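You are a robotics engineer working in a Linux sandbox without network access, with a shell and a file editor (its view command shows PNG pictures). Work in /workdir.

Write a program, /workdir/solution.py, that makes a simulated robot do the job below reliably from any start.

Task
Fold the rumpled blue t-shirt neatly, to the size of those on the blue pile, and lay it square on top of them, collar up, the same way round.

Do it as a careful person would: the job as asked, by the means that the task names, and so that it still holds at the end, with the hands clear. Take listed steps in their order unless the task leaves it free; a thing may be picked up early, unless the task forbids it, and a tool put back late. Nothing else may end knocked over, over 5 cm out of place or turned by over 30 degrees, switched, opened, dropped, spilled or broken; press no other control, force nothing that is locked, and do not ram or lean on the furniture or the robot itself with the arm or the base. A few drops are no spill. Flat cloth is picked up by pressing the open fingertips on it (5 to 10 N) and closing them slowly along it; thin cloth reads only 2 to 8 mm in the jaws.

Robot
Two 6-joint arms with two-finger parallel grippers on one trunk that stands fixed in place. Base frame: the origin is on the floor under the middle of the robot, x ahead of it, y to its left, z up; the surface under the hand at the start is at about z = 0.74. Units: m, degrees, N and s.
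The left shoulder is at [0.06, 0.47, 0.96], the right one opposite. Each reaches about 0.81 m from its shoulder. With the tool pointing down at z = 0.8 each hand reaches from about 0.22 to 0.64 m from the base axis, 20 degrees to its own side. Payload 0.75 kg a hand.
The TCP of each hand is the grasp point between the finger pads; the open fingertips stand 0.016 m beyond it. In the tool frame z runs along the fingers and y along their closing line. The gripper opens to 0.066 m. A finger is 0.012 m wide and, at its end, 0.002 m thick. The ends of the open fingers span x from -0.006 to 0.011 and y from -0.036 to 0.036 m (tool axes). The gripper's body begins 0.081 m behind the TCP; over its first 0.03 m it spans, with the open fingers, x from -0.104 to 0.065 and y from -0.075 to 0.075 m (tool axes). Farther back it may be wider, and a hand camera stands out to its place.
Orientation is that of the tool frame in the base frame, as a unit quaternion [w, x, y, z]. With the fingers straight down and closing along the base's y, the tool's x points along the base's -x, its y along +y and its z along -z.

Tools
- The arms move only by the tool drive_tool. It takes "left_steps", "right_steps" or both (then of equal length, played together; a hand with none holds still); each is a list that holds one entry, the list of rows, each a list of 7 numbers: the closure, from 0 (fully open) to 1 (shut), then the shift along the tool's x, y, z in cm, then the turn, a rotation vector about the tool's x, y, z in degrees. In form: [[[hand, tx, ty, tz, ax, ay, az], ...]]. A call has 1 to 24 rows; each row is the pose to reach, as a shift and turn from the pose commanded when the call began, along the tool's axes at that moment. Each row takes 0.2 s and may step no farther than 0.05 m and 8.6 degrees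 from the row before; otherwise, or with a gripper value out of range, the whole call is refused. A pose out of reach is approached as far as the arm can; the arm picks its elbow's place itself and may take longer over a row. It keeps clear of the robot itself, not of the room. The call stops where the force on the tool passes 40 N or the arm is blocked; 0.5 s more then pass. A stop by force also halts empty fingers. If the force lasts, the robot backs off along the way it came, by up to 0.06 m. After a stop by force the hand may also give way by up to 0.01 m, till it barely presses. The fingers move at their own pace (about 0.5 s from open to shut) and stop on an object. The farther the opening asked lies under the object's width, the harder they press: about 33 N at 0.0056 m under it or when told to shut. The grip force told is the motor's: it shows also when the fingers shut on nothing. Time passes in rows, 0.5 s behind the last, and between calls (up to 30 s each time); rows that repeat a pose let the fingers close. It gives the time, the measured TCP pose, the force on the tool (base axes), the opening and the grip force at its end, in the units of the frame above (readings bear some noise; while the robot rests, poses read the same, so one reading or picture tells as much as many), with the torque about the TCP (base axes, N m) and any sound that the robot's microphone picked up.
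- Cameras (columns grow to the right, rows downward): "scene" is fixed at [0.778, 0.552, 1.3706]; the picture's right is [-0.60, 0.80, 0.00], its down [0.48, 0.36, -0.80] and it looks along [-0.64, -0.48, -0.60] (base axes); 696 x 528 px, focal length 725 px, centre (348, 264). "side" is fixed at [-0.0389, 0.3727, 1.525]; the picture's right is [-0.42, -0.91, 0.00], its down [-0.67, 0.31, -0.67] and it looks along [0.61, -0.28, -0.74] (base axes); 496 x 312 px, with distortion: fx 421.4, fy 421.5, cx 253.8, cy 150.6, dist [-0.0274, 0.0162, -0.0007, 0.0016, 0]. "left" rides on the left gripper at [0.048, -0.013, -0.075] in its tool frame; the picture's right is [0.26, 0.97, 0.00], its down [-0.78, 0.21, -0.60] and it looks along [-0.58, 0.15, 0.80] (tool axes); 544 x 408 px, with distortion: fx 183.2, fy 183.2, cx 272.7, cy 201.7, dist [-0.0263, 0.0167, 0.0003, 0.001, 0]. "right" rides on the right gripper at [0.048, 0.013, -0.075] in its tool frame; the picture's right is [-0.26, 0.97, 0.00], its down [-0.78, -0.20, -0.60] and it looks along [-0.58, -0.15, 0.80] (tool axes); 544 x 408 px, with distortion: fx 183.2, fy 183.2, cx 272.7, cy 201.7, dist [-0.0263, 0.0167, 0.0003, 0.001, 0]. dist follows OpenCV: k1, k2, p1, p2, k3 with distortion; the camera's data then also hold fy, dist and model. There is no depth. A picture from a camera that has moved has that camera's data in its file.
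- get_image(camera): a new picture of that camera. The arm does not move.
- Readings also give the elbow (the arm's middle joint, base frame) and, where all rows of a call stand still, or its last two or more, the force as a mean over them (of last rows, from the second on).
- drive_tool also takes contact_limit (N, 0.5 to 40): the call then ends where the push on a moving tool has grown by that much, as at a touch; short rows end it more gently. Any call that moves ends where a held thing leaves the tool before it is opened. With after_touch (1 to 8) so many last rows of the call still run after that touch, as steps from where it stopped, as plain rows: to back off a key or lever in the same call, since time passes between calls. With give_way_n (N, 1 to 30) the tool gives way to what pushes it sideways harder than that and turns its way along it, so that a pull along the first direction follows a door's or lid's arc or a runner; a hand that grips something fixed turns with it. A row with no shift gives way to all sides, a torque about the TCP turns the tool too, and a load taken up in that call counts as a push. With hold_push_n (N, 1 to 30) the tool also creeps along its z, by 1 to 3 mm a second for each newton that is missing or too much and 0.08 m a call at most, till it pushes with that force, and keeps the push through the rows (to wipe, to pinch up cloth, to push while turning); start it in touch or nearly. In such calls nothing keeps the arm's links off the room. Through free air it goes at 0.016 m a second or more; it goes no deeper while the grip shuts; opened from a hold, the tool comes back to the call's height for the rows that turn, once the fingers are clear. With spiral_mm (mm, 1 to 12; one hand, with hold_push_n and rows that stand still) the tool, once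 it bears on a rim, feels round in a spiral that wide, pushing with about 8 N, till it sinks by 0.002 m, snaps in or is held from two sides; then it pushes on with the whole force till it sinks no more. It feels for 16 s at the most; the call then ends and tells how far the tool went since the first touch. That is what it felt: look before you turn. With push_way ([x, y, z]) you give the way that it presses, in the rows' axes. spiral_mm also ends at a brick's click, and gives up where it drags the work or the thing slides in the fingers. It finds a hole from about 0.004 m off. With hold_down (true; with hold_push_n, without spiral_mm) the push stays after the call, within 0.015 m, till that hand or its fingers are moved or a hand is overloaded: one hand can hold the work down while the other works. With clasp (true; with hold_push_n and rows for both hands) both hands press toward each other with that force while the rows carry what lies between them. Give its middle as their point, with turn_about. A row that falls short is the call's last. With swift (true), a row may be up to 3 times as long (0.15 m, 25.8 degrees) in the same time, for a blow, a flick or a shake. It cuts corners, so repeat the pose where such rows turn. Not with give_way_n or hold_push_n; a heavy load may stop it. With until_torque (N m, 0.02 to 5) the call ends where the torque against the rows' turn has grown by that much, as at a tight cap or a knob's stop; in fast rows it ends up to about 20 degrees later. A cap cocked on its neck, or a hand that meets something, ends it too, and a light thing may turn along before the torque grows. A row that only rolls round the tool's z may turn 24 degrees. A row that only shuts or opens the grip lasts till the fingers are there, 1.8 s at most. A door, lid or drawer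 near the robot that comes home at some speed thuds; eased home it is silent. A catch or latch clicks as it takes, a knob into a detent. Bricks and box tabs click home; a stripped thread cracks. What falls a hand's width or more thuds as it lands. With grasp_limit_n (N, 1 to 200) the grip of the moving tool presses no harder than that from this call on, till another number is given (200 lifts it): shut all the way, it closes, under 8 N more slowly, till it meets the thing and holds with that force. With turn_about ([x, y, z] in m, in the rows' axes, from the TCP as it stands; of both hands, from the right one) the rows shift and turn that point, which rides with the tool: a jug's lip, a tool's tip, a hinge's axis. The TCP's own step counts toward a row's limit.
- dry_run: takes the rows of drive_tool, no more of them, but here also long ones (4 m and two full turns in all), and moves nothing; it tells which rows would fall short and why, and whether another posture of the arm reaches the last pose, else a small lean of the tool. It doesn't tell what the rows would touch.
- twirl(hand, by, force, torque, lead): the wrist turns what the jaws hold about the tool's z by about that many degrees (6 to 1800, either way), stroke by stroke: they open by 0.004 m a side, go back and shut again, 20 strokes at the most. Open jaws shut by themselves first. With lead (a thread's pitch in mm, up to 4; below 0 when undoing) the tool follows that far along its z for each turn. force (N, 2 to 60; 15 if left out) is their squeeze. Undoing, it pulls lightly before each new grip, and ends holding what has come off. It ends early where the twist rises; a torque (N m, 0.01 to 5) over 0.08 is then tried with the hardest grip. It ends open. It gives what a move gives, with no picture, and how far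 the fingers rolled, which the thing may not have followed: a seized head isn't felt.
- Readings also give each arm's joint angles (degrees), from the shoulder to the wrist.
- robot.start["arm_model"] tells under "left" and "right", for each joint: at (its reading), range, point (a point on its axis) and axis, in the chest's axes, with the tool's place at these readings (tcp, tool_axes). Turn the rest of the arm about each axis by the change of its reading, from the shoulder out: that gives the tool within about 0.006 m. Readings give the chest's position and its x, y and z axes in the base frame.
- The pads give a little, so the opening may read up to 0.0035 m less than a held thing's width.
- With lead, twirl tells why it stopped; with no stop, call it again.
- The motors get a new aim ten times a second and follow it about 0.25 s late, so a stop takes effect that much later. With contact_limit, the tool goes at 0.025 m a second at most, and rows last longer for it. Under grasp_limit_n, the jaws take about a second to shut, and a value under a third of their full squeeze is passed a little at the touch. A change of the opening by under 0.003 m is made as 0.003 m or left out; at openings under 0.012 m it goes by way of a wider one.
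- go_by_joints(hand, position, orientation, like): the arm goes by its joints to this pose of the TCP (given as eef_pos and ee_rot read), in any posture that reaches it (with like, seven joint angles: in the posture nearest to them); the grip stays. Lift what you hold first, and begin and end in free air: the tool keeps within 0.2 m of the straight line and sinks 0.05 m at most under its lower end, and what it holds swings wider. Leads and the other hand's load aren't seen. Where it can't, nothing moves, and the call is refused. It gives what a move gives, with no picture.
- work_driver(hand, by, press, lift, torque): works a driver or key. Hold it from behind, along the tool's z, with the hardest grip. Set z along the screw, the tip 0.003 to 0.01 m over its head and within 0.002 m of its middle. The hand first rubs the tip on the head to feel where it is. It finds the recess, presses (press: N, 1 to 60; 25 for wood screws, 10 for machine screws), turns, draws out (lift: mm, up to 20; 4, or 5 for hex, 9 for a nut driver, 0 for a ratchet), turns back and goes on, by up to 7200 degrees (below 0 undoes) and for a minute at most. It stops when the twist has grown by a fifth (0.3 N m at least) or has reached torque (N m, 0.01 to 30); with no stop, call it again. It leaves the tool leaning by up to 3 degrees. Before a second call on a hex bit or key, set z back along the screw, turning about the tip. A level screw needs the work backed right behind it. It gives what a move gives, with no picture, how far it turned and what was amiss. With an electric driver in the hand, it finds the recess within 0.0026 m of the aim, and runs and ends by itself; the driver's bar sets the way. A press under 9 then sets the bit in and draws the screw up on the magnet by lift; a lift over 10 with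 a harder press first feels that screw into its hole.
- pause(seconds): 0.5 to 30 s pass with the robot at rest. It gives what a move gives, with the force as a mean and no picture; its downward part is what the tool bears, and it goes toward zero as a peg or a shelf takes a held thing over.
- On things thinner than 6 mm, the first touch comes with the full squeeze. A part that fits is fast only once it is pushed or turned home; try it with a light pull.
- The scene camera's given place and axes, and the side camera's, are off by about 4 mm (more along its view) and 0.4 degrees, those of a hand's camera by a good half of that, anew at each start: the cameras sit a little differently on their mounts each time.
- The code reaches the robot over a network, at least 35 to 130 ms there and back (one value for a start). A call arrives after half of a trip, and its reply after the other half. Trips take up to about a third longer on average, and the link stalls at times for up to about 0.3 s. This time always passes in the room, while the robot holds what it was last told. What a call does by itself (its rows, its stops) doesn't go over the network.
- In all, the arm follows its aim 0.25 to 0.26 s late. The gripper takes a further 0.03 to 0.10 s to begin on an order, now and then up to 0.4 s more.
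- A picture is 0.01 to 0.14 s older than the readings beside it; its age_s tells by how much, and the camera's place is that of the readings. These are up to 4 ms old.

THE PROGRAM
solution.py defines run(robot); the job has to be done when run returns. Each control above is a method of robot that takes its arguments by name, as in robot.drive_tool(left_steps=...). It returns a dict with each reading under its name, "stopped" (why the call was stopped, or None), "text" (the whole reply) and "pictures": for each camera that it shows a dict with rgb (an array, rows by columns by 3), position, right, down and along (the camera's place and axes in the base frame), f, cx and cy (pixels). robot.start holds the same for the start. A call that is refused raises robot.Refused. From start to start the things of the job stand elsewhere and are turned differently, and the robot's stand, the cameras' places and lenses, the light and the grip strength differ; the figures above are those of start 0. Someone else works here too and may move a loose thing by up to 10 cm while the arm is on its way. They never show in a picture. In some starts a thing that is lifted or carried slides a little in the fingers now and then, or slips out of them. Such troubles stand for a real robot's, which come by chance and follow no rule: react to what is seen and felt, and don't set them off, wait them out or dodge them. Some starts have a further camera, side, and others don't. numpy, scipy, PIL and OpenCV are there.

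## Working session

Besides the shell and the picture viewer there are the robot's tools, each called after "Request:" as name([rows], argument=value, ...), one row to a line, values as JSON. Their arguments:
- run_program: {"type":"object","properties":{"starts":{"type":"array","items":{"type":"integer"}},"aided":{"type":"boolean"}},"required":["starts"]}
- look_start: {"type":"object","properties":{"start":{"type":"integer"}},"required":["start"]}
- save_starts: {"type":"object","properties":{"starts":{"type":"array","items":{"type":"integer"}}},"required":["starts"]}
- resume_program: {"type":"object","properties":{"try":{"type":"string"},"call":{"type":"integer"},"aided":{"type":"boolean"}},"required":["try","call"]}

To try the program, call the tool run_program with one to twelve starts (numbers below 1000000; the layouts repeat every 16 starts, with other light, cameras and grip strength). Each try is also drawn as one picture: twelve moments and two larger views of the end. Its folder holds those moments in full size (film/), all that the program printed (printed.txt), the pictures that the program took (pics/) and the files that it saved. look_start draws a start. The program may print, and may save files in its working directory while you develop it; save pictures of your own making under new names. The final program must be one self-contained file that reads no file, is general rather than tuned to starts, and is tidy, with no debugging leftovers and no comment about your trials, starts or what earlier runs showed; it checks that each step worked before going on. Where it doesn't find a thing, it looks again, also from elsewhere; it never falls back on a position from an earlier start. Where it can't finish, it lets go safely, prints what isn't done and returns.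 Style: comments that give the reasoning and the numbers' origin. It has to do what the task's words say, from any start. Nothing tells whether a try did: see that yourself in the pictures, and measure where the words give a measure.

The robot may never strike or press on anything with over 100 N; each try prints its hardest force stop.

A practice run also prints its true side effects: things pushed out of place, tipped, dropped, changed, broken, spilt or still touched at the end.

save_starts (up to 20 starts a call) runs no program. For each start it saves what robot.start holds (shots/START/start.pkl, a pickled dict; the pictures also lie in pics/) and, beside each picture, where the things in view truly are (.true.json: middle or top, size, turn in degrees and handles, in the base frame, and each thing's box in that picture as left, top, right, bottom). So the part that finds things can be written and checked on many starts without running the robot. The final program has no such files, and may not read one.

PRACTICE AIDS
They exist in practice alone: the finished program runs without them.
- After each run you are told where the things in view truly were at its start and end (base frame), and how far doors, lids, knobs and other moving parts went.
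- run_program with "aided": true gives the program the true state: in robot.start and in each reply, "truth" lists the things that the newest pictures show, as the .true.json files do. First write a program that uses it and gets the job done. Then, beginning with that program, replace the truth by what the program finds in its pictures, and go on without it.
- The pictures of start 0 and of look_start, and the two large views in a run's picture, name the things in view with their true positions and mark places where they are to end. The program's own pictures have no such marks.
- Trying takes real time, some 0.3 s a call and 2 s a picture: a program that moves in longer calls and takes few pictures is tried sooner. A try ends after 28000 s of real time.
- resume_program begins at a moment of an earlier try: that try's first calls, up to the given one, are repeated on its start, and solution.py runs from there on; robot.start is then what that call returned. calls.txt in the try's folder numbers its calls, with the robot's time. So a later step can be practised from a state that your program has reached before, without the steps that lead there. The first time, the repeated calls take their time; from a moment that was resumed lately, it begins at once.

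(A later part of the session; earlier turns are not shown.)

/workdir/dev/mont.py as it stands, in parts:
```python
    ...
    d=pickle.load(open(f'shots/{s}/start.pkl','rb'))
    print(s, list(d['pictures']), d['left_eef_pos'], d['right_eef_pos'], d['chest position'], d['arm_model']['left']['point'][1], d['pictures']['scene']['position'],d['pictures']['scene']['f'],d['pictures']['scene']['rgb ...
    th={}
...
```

View /workdir/dev/m0.png

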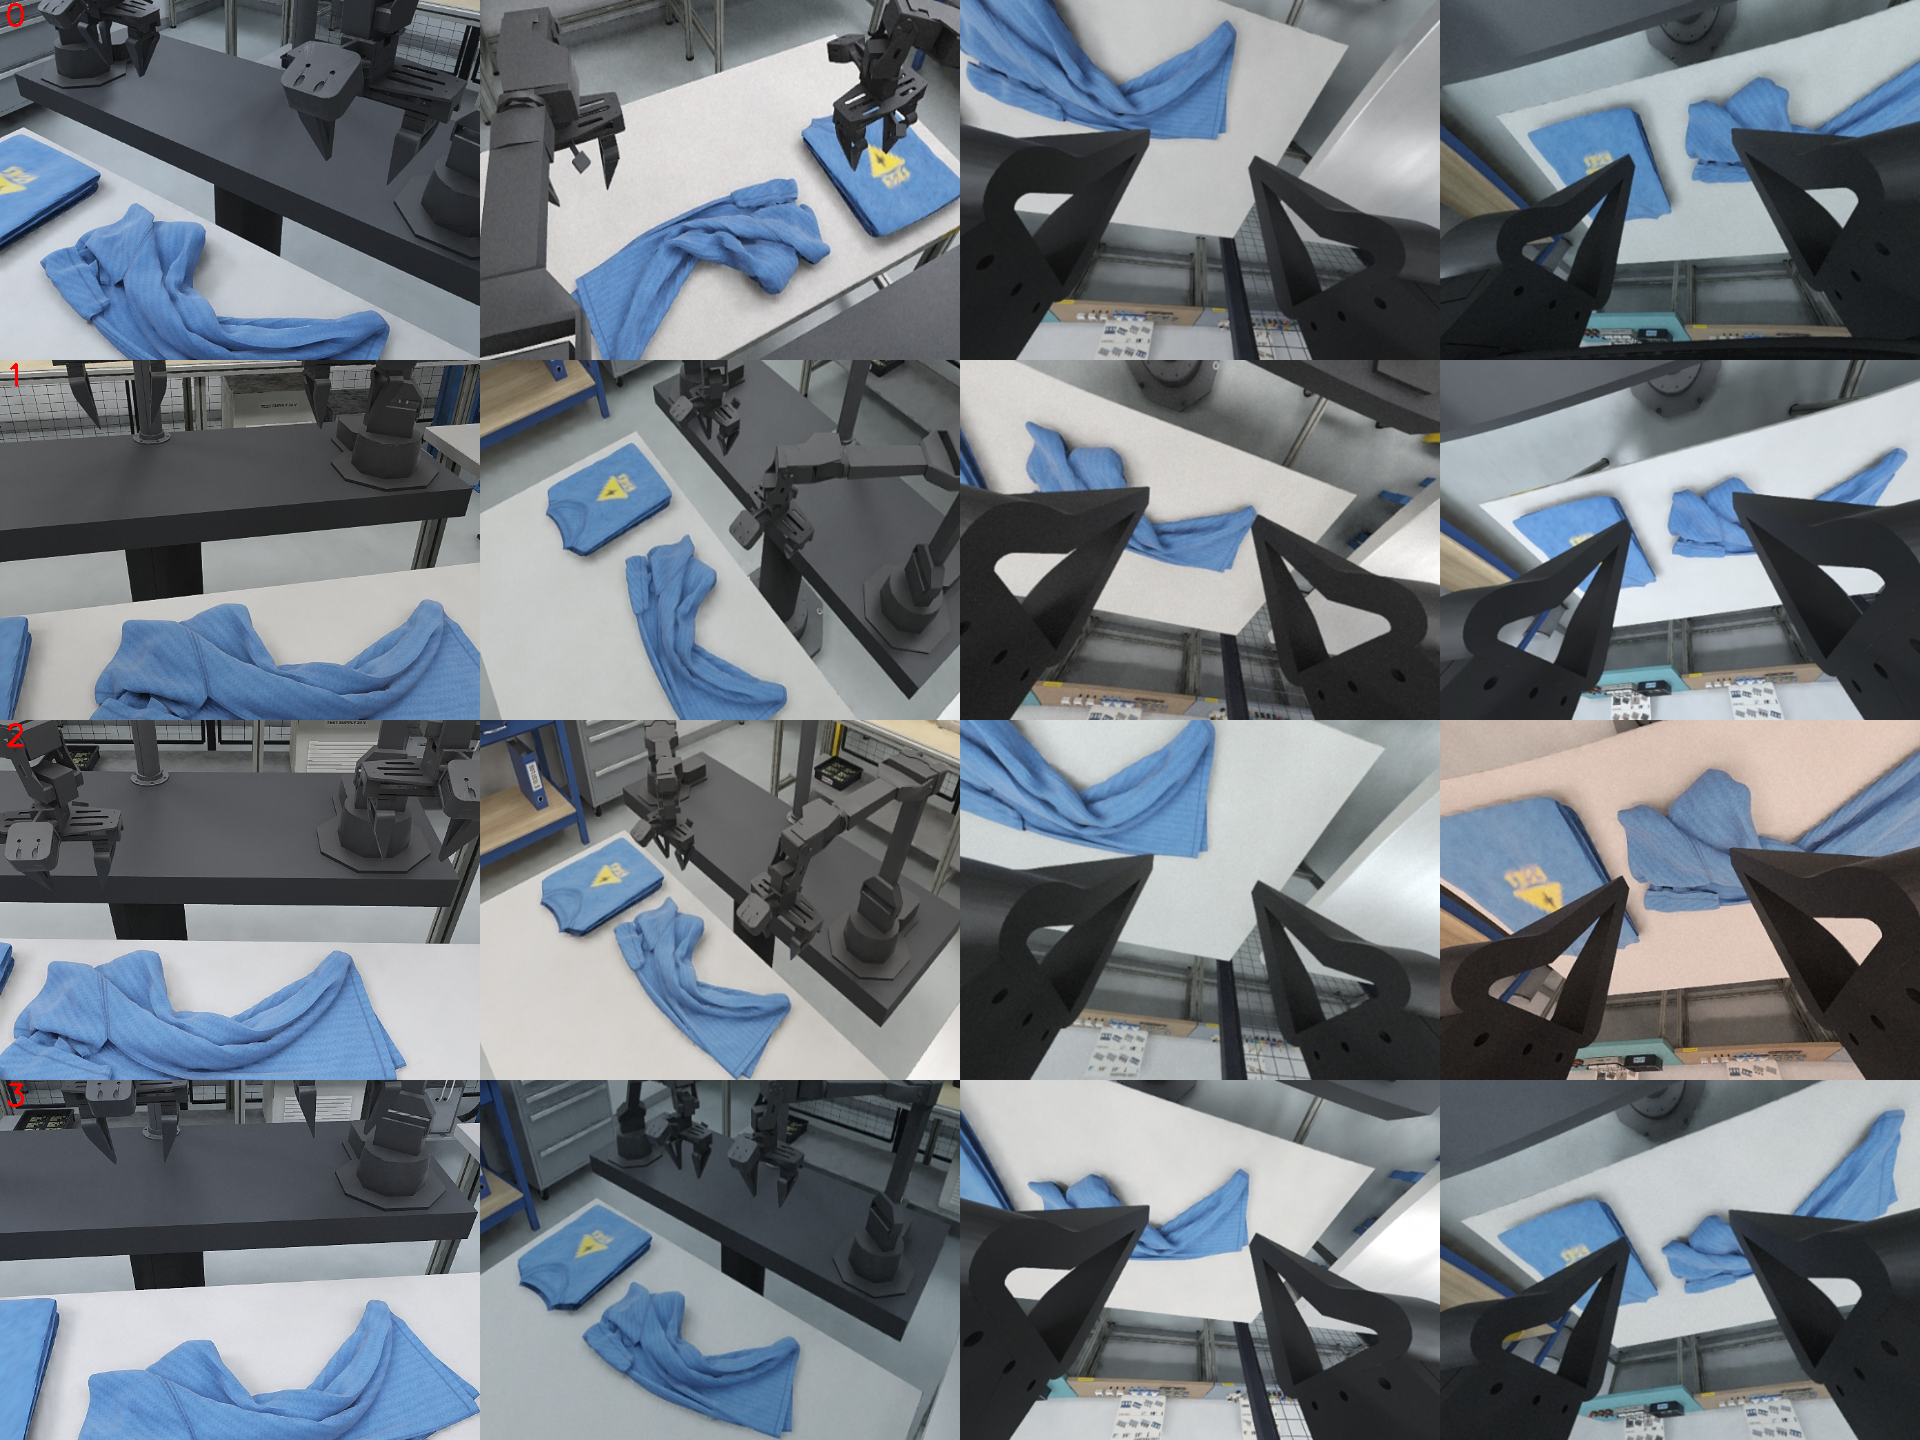

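View /workdir/dev/m1.png

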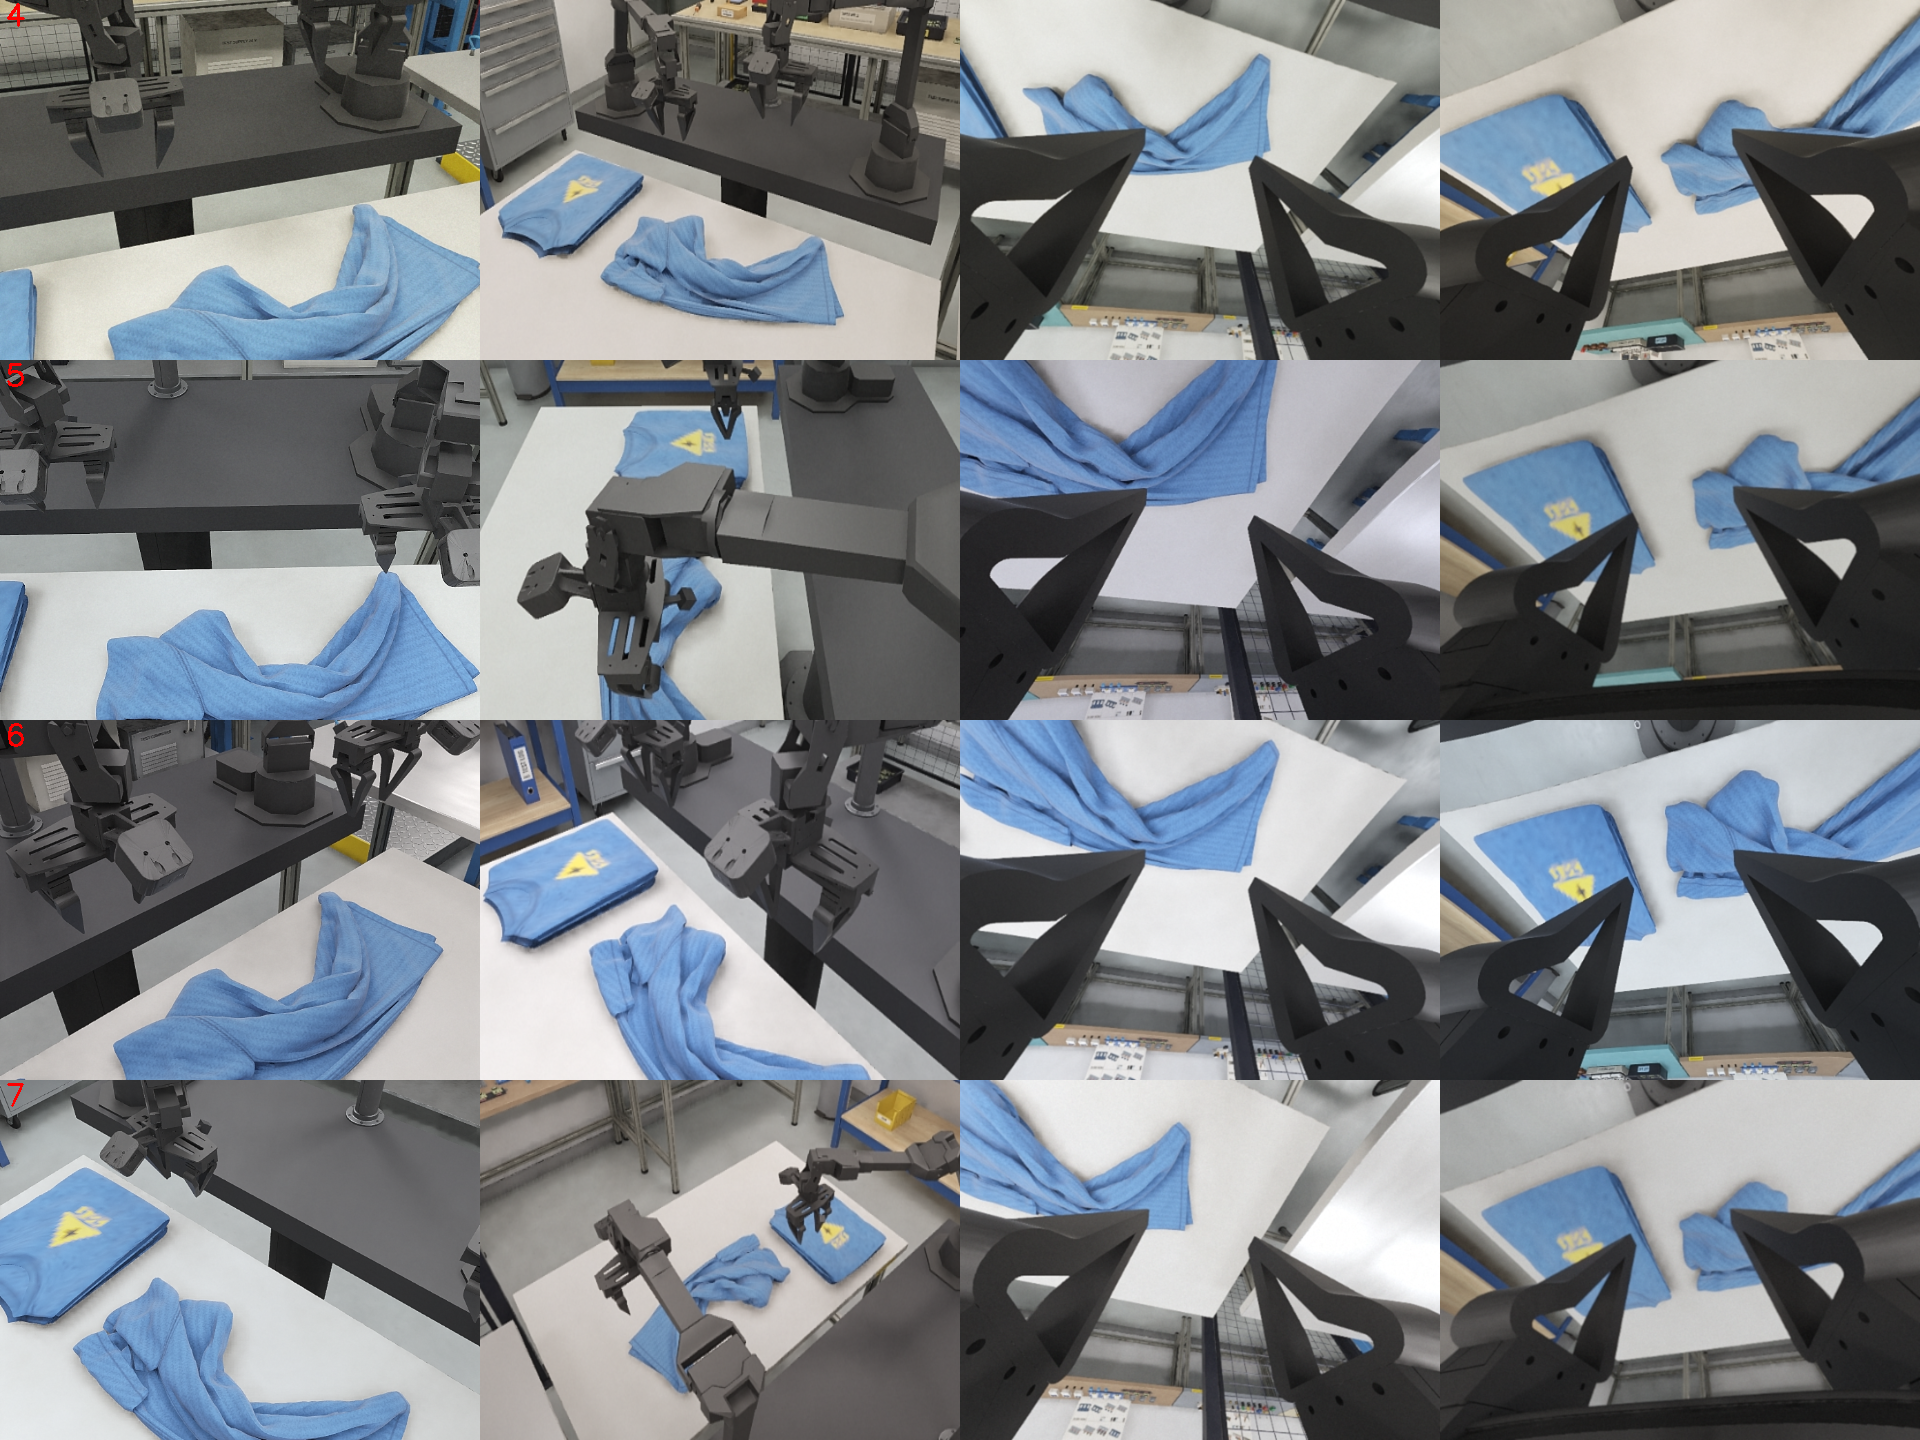

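View /workdir/dev/m2.png

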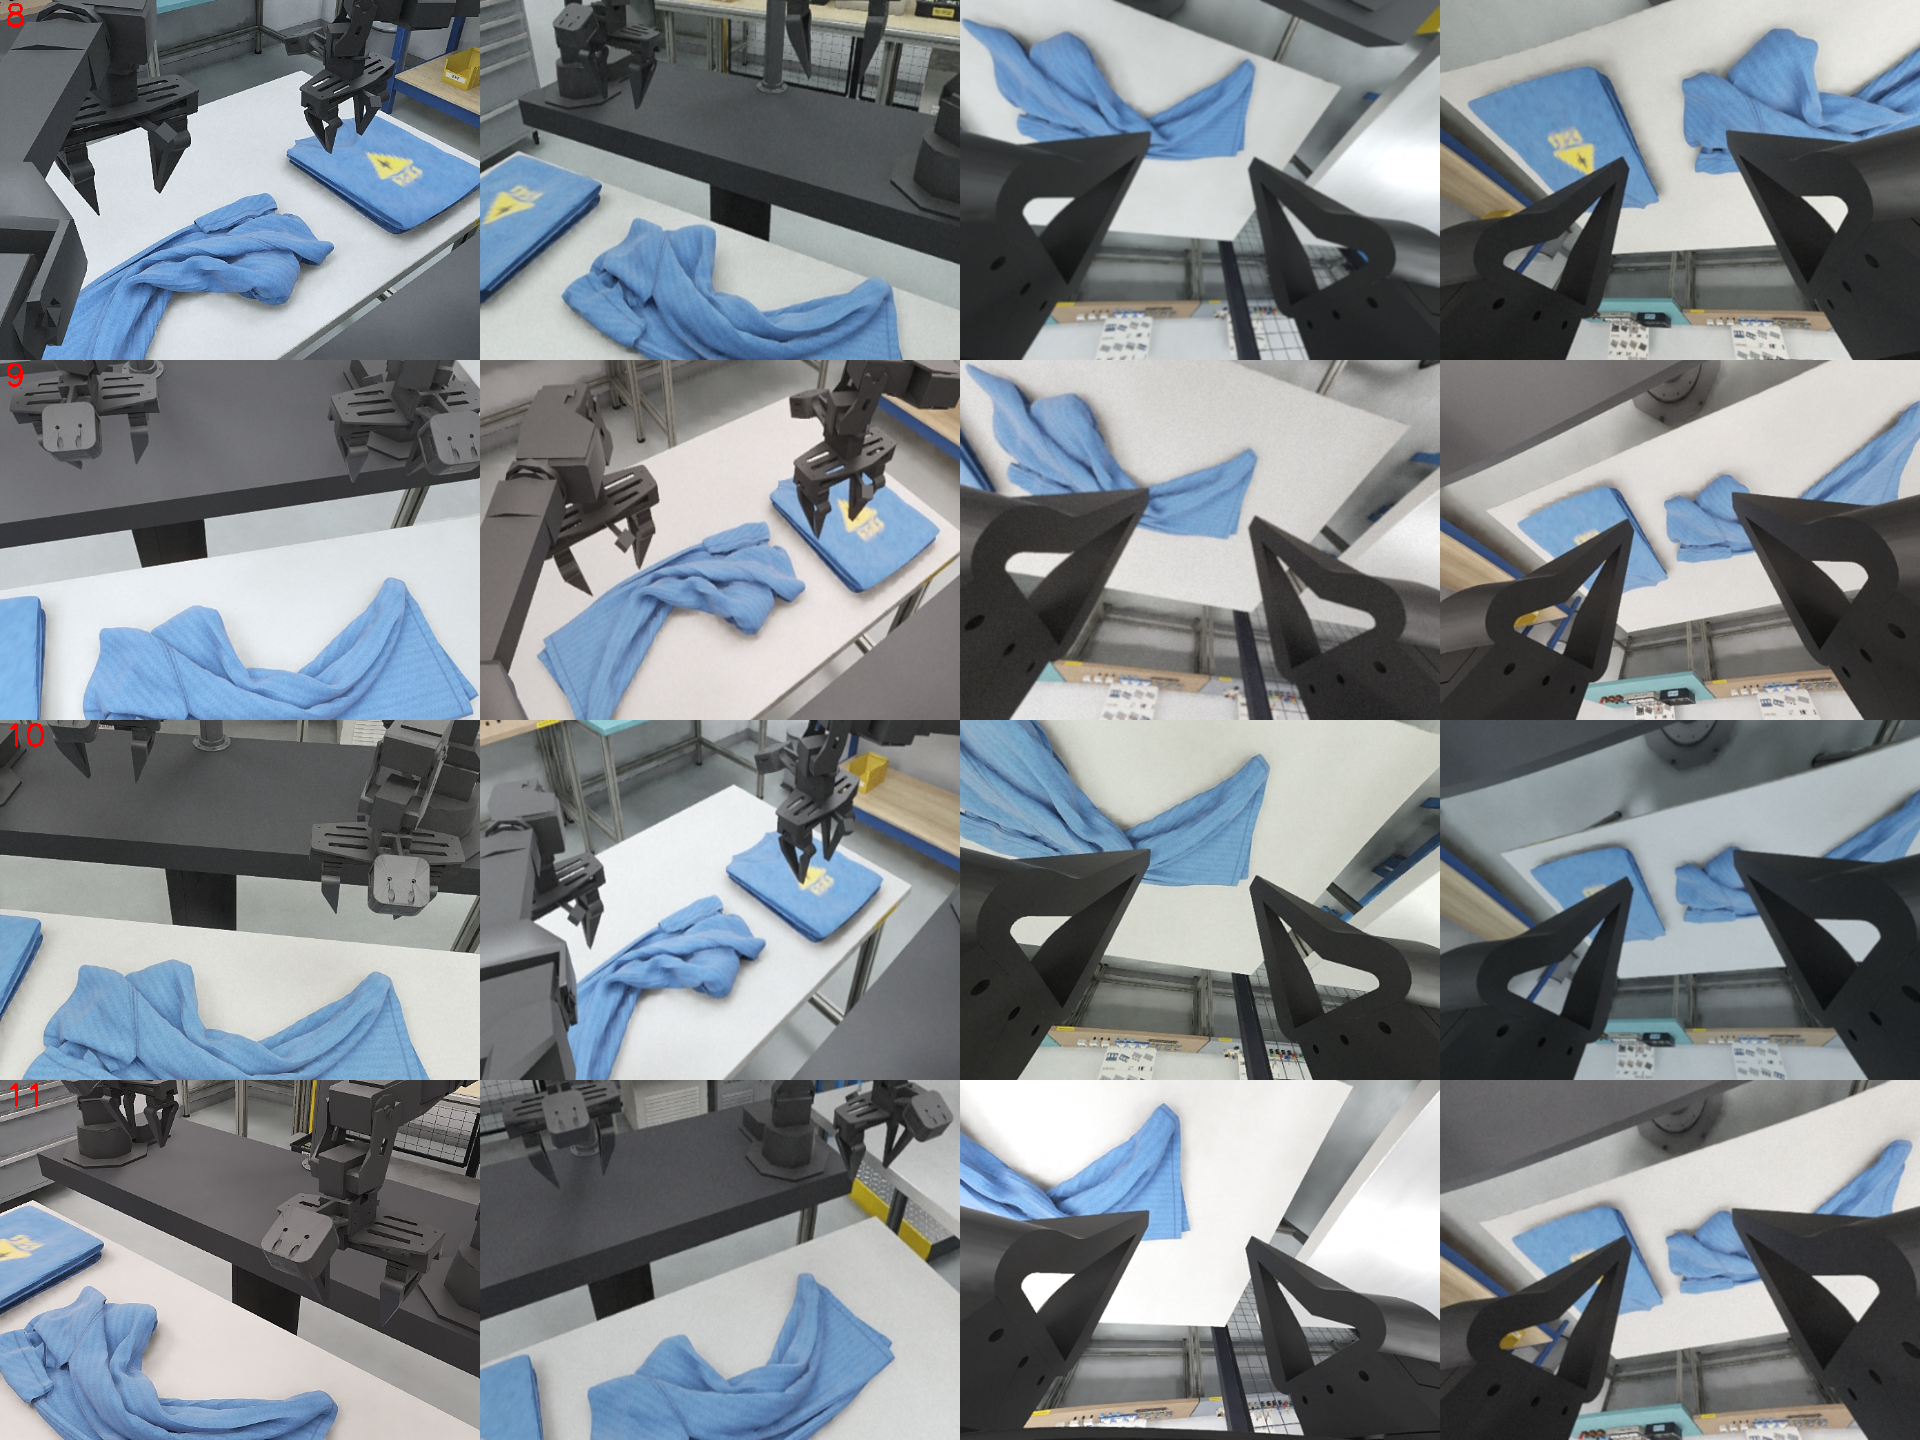

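View /workdir/dev/m3.png

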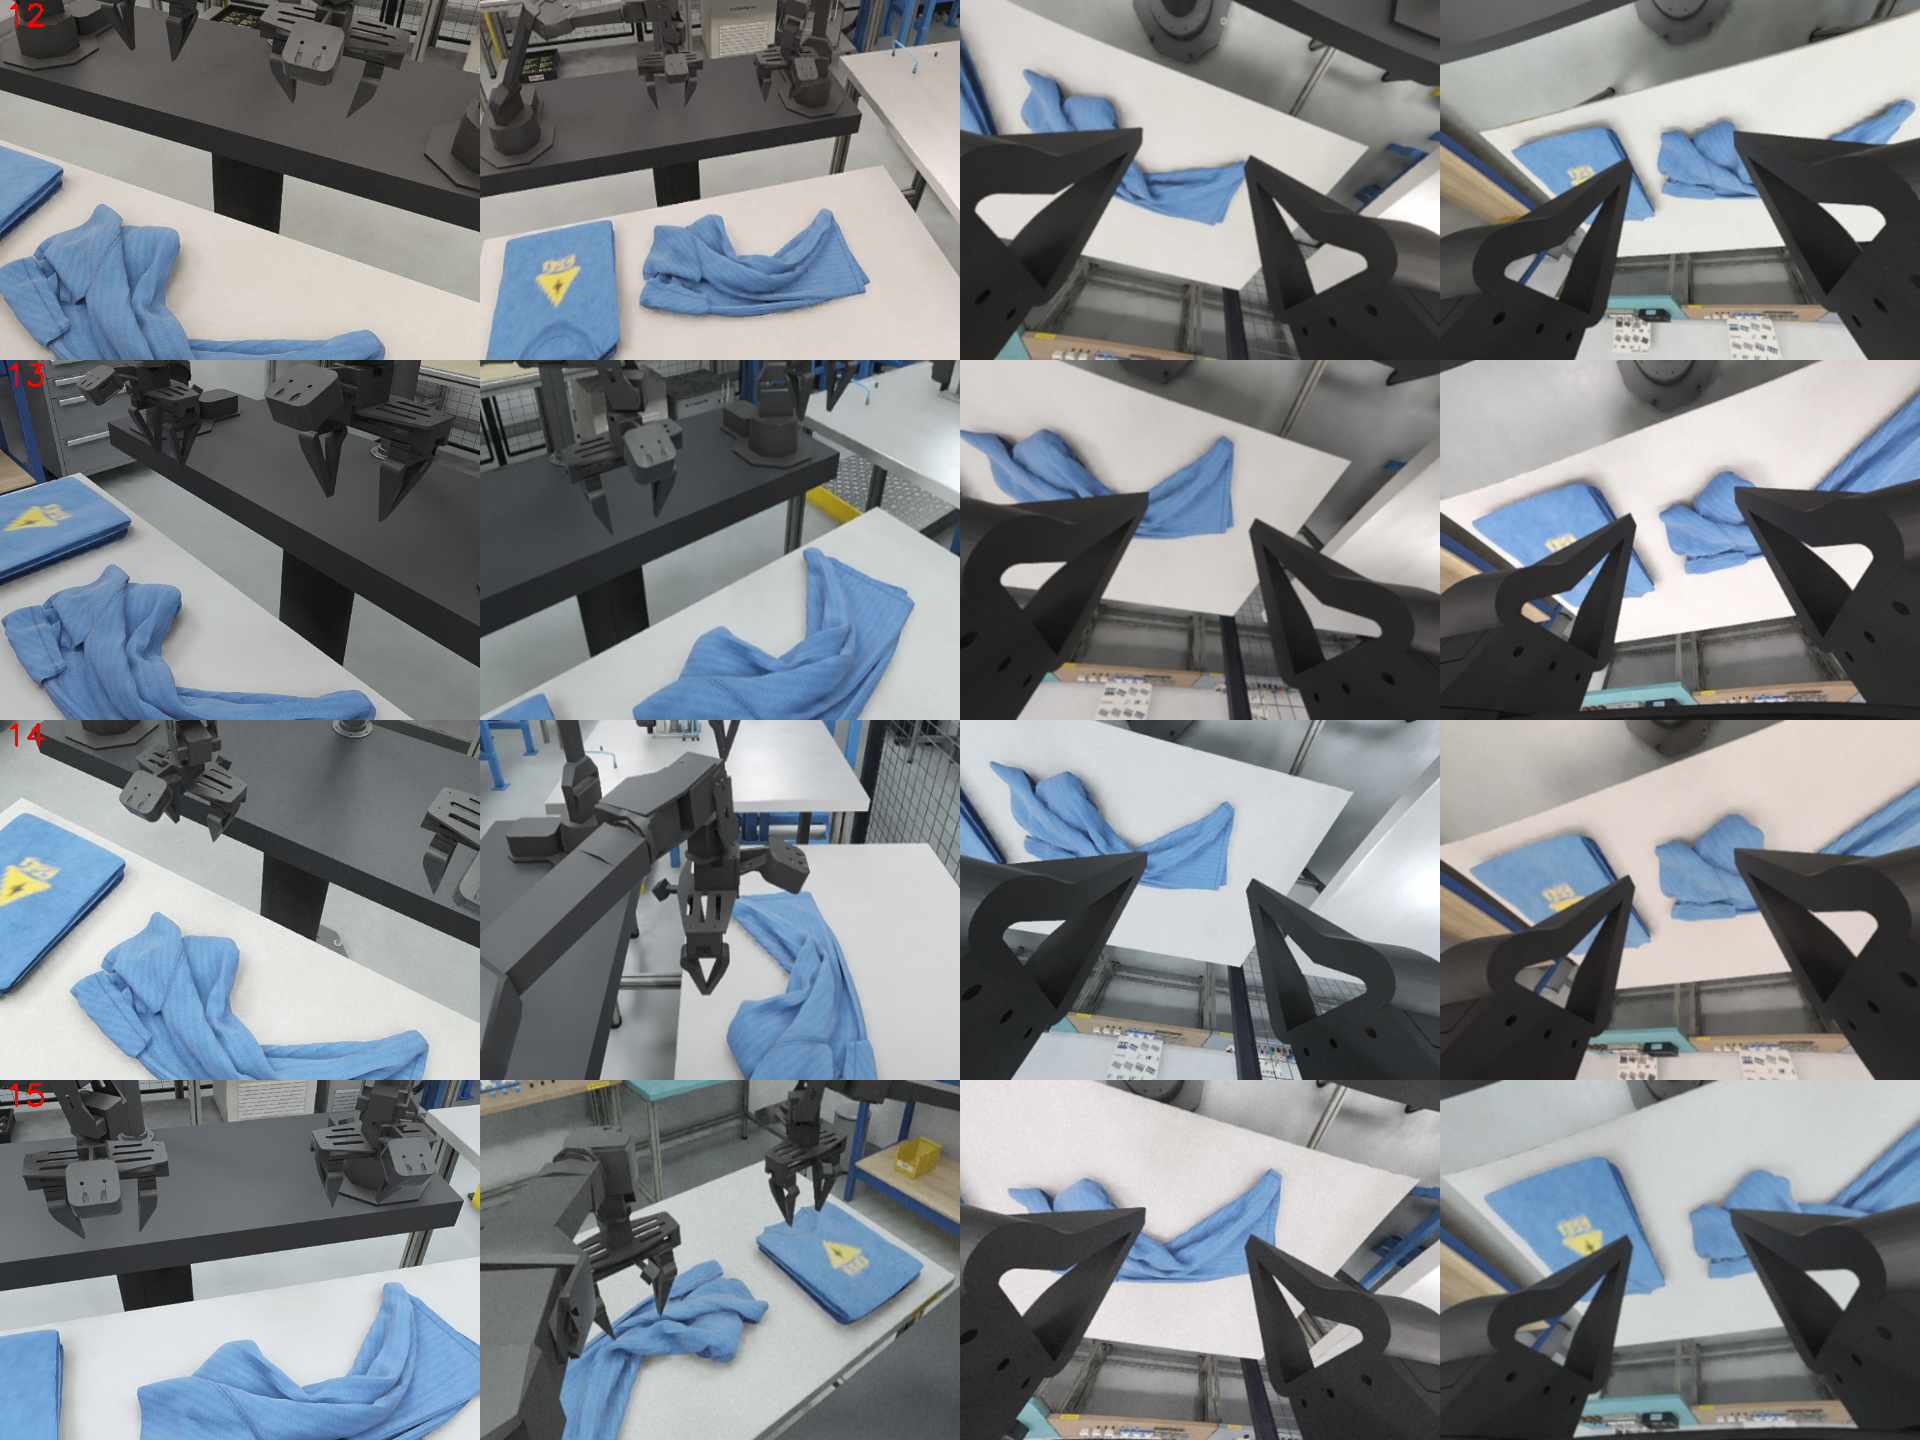

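```bash
cd /workdir; which gcc g++ cc clang tcc rustc go; python3 --version; python3 -c "
import pkgutil; print([m.name for m in pkgutil.iter_modules() if 'site-packages' in str(m.module_finder) or 'dist-packages' in str(m.module_finder)])"; lscpu | grep -E 'Model name|MHz|Flags' | cut -c1-300; df -h /workdir
cat > dev/geo.py <<'E'
import numpy as np, cv2, json, pickle
def cam_of(p):
    R=np.array([p['right'],p['down'],p['along']],float).T
    K=np.array([[p['f'],0,p['cx']],[0,p.get('fy',p['f']),p['cy']],[0,0,1.]])
    return np.array(p['position'],float),R,K,np.array(p.get('dist',[0]*5),float)
def proj(p,P):
    c,R,K,D=cam_of(p); q=(np.asarray(P,float)-c)@R
    z=np.maximum(q[...,2],1e-6); x=q[...,0]/z; y=q[...,1]/z; r2=x*x+y*y
    bad=(q[...,2]<0.01)|(r2>4.5)
    k=1+D[0]*r2+D[1]*r2*r2+D[4]*r2**3
    xd=x*k+2*D[2]*x*y+D[3]*(r2+2*x*x); yd=y*k+D[2]*(r2+2*y*y)+2*D[3]*x*y
    uv=np.stack([xd*K[0,0]+K[0,2],yd*K[1,1]+K[1,2]],-1); uv[bad]=-100
    return uv
def top(p,z=0.74,res=0.002,xr=(0.1,1.15),yr=(-0.7,0.9),grid=True):
    xs=np.arange(xr[1],xr[0],-res); ys=np.arange(yr[1],yr[0],-res)
    X,Y=np.meshgrid(xs,ys,indexing='ij'); uv=proj(p,np.stack([X,Y,np.full_like(X,z)],-1)).astype(np.float32)
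    im=cv2.remap(p['rgb'],uv[...,0],uv[...,1],cv2.INTER_CUBIC)
    if grid:
        for x in np.arange(np.ceil(xr[0]*10)/10,xr[1],0.1):
            r=int(round((xr[1]-x)/res)); 
            if r<im.shape[0]: im[r,::4]=(255,0,0); cv2.putText(im,'%.1f'%x,(0,r),0,0.4,(255,0,0))
        for y in np.arange(np.ceil(yr[0]*10)/10,yr[1],0.1):
            c=int(round((yr[1]-y)/res)); 
            if c<im.shape[1]: im[::4,c]=(255,0,0); cv2.putText(im,'%.1f'%y,(c,12),0,0.4,(255,0,0))
    return im
def load(png):
    p=json.load(open(png[:-4]+'.json')); p['rgb']=cv2.imread(png)[:,:,::-1].copy(); return p
E
python3 - <<'E'
import sys; sys.path.insert(0,'/workdir/dev')
from geo import *
ims=[top(pickle.load(open(f'/workdir/shots/{s}/start.pkl','rb'))['pictures'][c]) for s,c in [(7,'side'),(3,'side'),(2,'side'),(7,'scene')]]
cv2.imwrite('/workdir/dev/v.png',np.vstack([np.hstack(ims[:2]),np.hstack(ims[2:])])[:,:,::-1])
E
```

```text
Python 3.13.15
['OpenGL', 'PIL', 'absl', 'etils', 'fsspec', 'glfw', 'importlib_resources', 'mujoco', 'numpy', 'scipy', 'typing_extensions', 'zipp']
Filesystem      Size  Used Avail Use% Mounted on
/dev/vda        252G  1.5G   80G   2% /which: no gcc in (/usr/local/sbin:/usr/local/bin:/usr/sbin:/usr/bin:/sbin:/bin)
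which: no g++ in (/usr/local/sbin:/usr/local/bin:/usr/sbin:/usr/bin:/sbin:/bin)
which: no cc in (/usr/local/sbin:/usr/local/bin:/usr/sbin:/usr/bin:/sbin:/bin)
which: no clang in (/usr/local/sbin:/usr/local/bin:/usr/sbin:/usr/bin:/sbin:/bin)
which: no tcc in (/usr/local/sbin:/usr/local/bin:/usr/sbin:/usr/bin:/sbin:/bin)
which: no rustc in (/usr/local/sbin:/usr/local/bin:/usr/sbin:/usr/bin:/sbin:/bin)
which: no go in (/usr/local/sbin:/usr/local/bin:/usr/sbin:/usr/bin:/sbin:/bin)
bash: lscpu: command not found
```

View /workdir/dev/v.png

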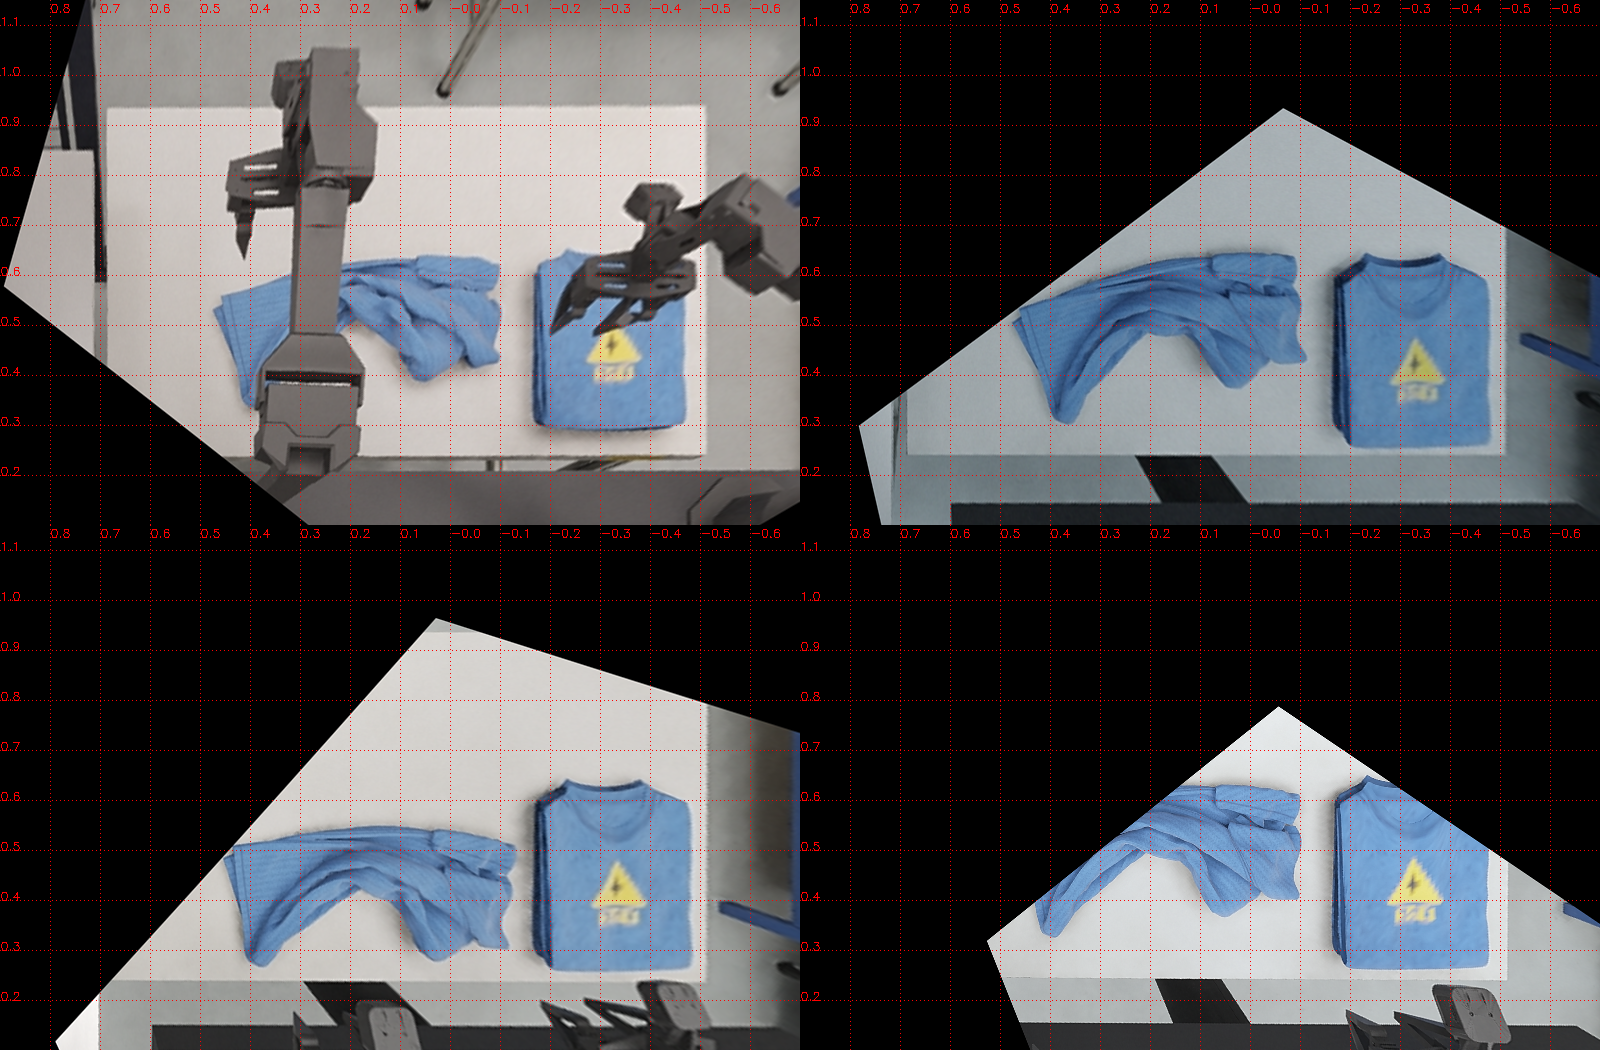

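```bash
cd /workdir; cat > dev/lib0.py <<'E'
import numpy as np, cv2, time, json, pickle
from scipy.spatial.transform import Rotation as Rot, Slerp
SH={'left':np.array([0.06,0.47,0.96]),'right':np.array([0.06,-0.47,0.96])}
DOWN=np.array([[-1,0,0],[0,1,0],[0,0,-1.]])
def q2R(q): return Rot.from_quat([q[1],q[2],q[3],q[0]]).as_matrix()
def R2q(R):
    q=Rot.from_matrix(R).as_quat(); return [float(q[3]),float(q[0]),float(q[1]),float(q[2])]
def rv(v): return Rot.from_rotvec(np.radians(v)).as_matrix()
def ori(yaw=0,lean=0,toward=None):
    """yaw: heading of the camera; lean: tips lean toward heading `toward` (default yaw)"""
    t=np.radians(yaw if toward is None else toward)
    return rv(lean*np.array([np.sin(t),-np.cos(t),0]))@rv([0,0,yaw])@DOWN
def azim(h,p): return float(np.degrees(np.arctan2(p[1]-SH[h][1],p[0]-SH[h][0])))
class Bot:
    def __init__(s,robot):
        s.r=robot; s.last=robot.start; s.log=[]; s.grip={'left':0.,'right':0.}
        s.cmd={h:s.pose(h) for h in SH}; s.t0=time.time(); s.n=0
    def pose(s,h): return np.array(s.last[h+'_eef_pos'],float),q2R(s.last[h+'_ee_rot'])
    def note(s,name,rep,v=True):
        s.n+=1
        if 'left_eef_pos' in rep: s.last=rep
        s.log.append((s.n,name,{k:v for k,v in rep.items() if k!='pictures'},{h:(s.cmd[h][0].copy(),s.cmd[h][1].copy()) for h in SH}))
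        pickle.dump(s.log,open('log.pkl','wb'))
        if v:
            o=f"[{s.n} {name} t={rep.get('t')} real={time.time()-s.t0:.0f}] stop={rep.get('stopped')}"
            for h in SH:
                p,R=s.pose(h)
                o+=f"\n    {h[0]} {p.round(3)} off {((p-s.cmd[h][0])*1000).round(0)} {np.degrees(Rot.from_matrix(R@s.cmd[h][1].T).as_rotvec()).round(1)} F{s.last[h+'_contact_force']} w{s.last[h+'_gripper_width']} g{s.last[h+'_grasp_force']}"
            print(o)
        return rep
    def joints(s,h,p,R,**k):
        rep=s.r.go_by_joints(hand=h,position=[float(x) for x in p],orientation=R2q(R),**k); s.cmd[h]=(np.array(p,float),R)
        return s.note('joints',rep)
    def rows(s,paths,name='rows',**k):
        """paths: hand -> list of (p,R,grip)"""
        n=max(len(v) for v in paths.values())
        for i in range(0,n,24):
            a={}
            for h,v in paths.items():
                p0,R0=s.cmd[h]; seg=v[i:i+24]
                a[h+'_steps']=[[[float(g),*map(float,R0.T@(np.array(p)-p0)*100),*map(float,np.degrees(Rot.from_matrix(R0.T@R).as_rotvec()))] for p,R,g in seg]]
                s.cmd[h]=(np.array(seg[-1][0],float),seg[-1][1]); s.grip[h]=seg[-1][2]
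            rep=s.note(name,s.r.drive_tool(**a,**k))
            if rep['stopped'] or 'hold_push_n' in k:
                print(rep['text'][:600])
                for h in paths: s.cmd[h]=s.pose(h)
                break
        return rep
    def move(s,step=0.04,turn=8,name='move',n=1,kw={},**tg):
        """tg: hand=(p,R[,grip]) or list of these as waypoints"""
        tg={h:(v if isinstance(v,list) else [v]) for h,v in tg.items()}
        cur={h:(*s.cmd[h],s.grip[h]) for h in tg}; paths={h:[] for h in tg}
        for i in range(len(next(iter(tg.values())))):
            nx={}
            for h in tg:
                w=tg[h][i]; nx[h]=(cur[h][0] if w[0] is None else np.array(w[0],float),cur[h][1] if w[1] is None else w[1],w[2] if len(w)>2 else cur[h][2])
            m=max([n]+[int(np.ceil(max(np.linalg.norm(nx[h][0]-cur[h][0])/step,np.degrees(Rot.from_matrix(cur[h][1].T@nx[h][1]).magnitude())/turn))) for h in tg])
            for h in tg:
                d=Rot.from_matrix(cur[h][1].T@nx[h][1]).as_rotvec()
                for j in range(1,m+1):
                    u=j/m; paths[h].append((cur[h][0]+(nx[h][0]-cur[h][0])*u,cur[h][1]@Rot.from_rotvec(d*u).as_matrix(),cur[h][2]+(nx[h][2]-cur[h][2])*u))
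            cur=nx
        return s.rows(paths,name,**kw)
    def pic(s,*cams):
        out=[]
        for c in cams:
            rep=s.r.get_image(camera=c); s.note('pic '+c,rep,False); out.append(rep['pictures'][c]); print('   pic',s.n,c, [ {k:v for k,v in t.items() if k!='box'} for t in rep.get('truth',[]) if t['name']=='blue t-shirt'] if c==cams[-1] else '')
        return out
E
cat > dev/e1.py <<'E'
def run(robot):
    b=Bot(robot)
    print(robot.start.keys())
    r=b.move(left=([0.36,0.35,1.25],ori(0,15)),right=([0.36,-0.2,1.25],ori(0,15)))
    print(r['text']); print(r.keys(), r['pictures'].keys())
    b.pic('left','right','side')
    r=b.move(left=([0.45,0.35,1.2],ori(0,30),1),right=([0.45,-0.2,1.2],ori(0,30),1))
    b.pic('left','right')
    r=b.move(left=([0.49,0.465,0.86],ori(0,0),0),right=([0.35,-0.35,1.1],ori(0,0),0))
    b.pic('left')
    r=b.move(left=([0.49,0.465,0.78],ori(0,0),0))
    r=b.move(left=([0.49,0.465,0.745],ori(0,0),0),step=0.004,kw=dict(contact_limit=5))
    print(r['text'])
    b.pic('left')
    r=b.move(left=(None,None,0),n=5,kw=dict(hold_push_n=6))
    r=b.move(left=(None,None,1),n=10,kw=dict(hold_push_n=6))
    b.pic('left')
    r=b.move(left=([0.49,0.465,0.85],ori(0,0),1))
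    b.pic('left','side','scene')
    r=b.move(left=([0.49,0.3,1.2],ori(0,30),1))
    b.pic('left','side','scene','right')
    r=b.move(left=([0.49,0.3,1.5],ori(0,80),1))
    b.pic('left','side','scene','right')
E
cat dev/lib0.py dev/e1.py > solution.py
```

```text
(no output)
```

Request:
run_program(starts=[0], aided=true)

```text
start 0: the program ran to its end; ended at 22 s after 29 calls; force stops 0; side effects: ws tee is still touched; picture: runs/002_start0/film.png
truly, at the start (base frame, m): blue t-shirt middle [0.421, 0.17, 0.758], its own corners (two of the hem, then the upper outer ends) [[0.475, 0.498, 0.742], [0.5, 0.479, 0.742], [0.412, -0.069, 0.741], [0.47, -0.061, 0.761]], the middle of its top edge [0.34, 0.13, 0.741], 31% lying open; folded blue t-shirt middle [0.462, -0.291, 0.769], turned -89.0 degrees; folded blue t-shirt middle [0.48, -0.298, 0.749], turned -91.0 degrees
truly, at the end (base frame, m): blue t-shirt middle [0.512, 0.261, 0.949], its own corners (two of the hem, then the upper outer ends) [[0.467, 0.354, 0.907], [0.508, 0.298, 1.379], [0.579, 0.22, 0.846], [0.576, 0.125, 0.751]], the middle of its top edge [0.359, 0.216, 0.742], 17% lying open; folded blue t-shirt middle [0.462, -0.291, 0.769], turned -89.0 degrees; folded blue t-shirt middle [0.48, -0.298, 0.749], turned -91.0 degrees
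1721]
right_eef_pos: [0.3485, -0.3432, 1.0876]
right_ee_rot: [-0.01, 0.002, 1.0, 0.006]
right_contact_force: [0.1, 0.6, 0.0]
right_mean force: [-0.42, 0.37, -0.19]
right_torque: [-0.03, -0.02, 0.0]
right_gripper_width: 0.066
right_grasp_force: 0.0
right_joint angl
   pic 15 left [{'name': 'blue t-shirt', 'centre': [0.423, 0.179, 0.759], 'corners': [[0.475, 0.513, 0.742], [0.279, 0.458, 0.75], [0.316, -0.044, 0.773], [0.511, -0.06, 0.76]], 'top_z': 0.802, 'own_corners': [[0.475, 0.513, 0.742], [0.494, 0.461, 0.743], [0.424, -0.062, 0.741], [0.477, -0.051, 0.763]], 'lies_open': 0.31, 'neck': [0.34, 0.13, 0.741]}]
[16 move t=16.8 real=104] stop=None
    l [0.481 0.466 0.827] off [ -9.   1. -23.] [0.1 2.7 0.1] F[0.0, -0.8, -5.9] w0.0032 g33.3
    r [ 0.349 -0.343  1.088] off [ -1.   7. -12.] [ 0.7  1.1 -0.2] F[-0.1, 0.6, -0.7] w0.066 g0.1
   pic 17 left 
   pic 18 side 
   pic 19 scene [{'name': 'blue t-shirt', 'centre': [0.422, 0.18, 0.761], 'corners': [[0.475, 0.514, 0.742], [0.278, 0.454, 0.745], [0.318, -0.044, 0.772], [0.511, -0.06, 0.759]], 'top_z': 0.83, 'own_corners': [[0.475, 0.514, 0.742], [0.48, 0.467, 0.812], [0.426, -0.063, 0.743], [0.477, -0.051, 0.763]], 'lies_open': 0.31, 'neck': [0.34, 0.13, 0.741]}]
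[20 move t=19.8 real=136] stop=None
    l [0.492 0.301 1.19 ] off [  2.   1. -10.] [0.7 1.  0.1] F[-9.8, 6.1, -10.3] w0.0032 g32.5
    r [ 0.349 -0.343  1.088] off [ -1.   7. -12.] [ 0.7  1.1 -0.2] F[-0.7, -0.2, 0.4] w0.066 g0.0
   pic 21 left 
   pic 22 side 
   pic 23 scene 
   pic 24 right [{'name': 'blue t-shirt', 'centre': [0.445, 0.162, 0.831], 'corners': [[0.49, 0.437, 0.762], [0.322, -0.038, 0.763], [0.51, -0.057, 0.765], [0.51, 0.452, 0.748]], 'top_z': 1.19, 'own_corners': [[0.538, 0.406, 0.742], [0.5, 0.301, 1.177], [0.431, -0.038, 0.763], [0.477, -0.044, 0.772]], 'lies_open': 0.22, 'neck': [0.34, 0.131, 0.741]}]
[25 move t=22.0 real=158] stop=None
    l [0.494 0.297 1.386] off [   4.   -3. -114.] [ 0.4 18.2  0.3] F[-1.7, 4.2, -5.0] w0.0032 g33.1
    r [ 0.349 -0.343  1.088] off [ -1.   7. -12.] [ 0.7  1.1 -0.2] F[0.6, 0.1, -0.6] w0.066 g0.0
   pic 26 left 
   pic 27 side 
   pic 28 scene 
   pic 29 right [{'name': 'blue t-shirt', 'centre': [0.512, 0.262, 0.949], 'corners': [[0.464, 0.358, 0.907], [0.353, 0.21, 0.745], [0.611, 0.112, 0.756], [0.625, 0.323, 0.848]], 'top_z': 1.391, 'own_corners': [[0.464, 0.358, 0.907], [0.508, 0.298, 1.379], [0.579, 0.221, 0.846], [0.576, 0.125, 0.75]], 'lies_open': 0.17, 'neck': [0.359, 0.216, 0.742]}]
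```

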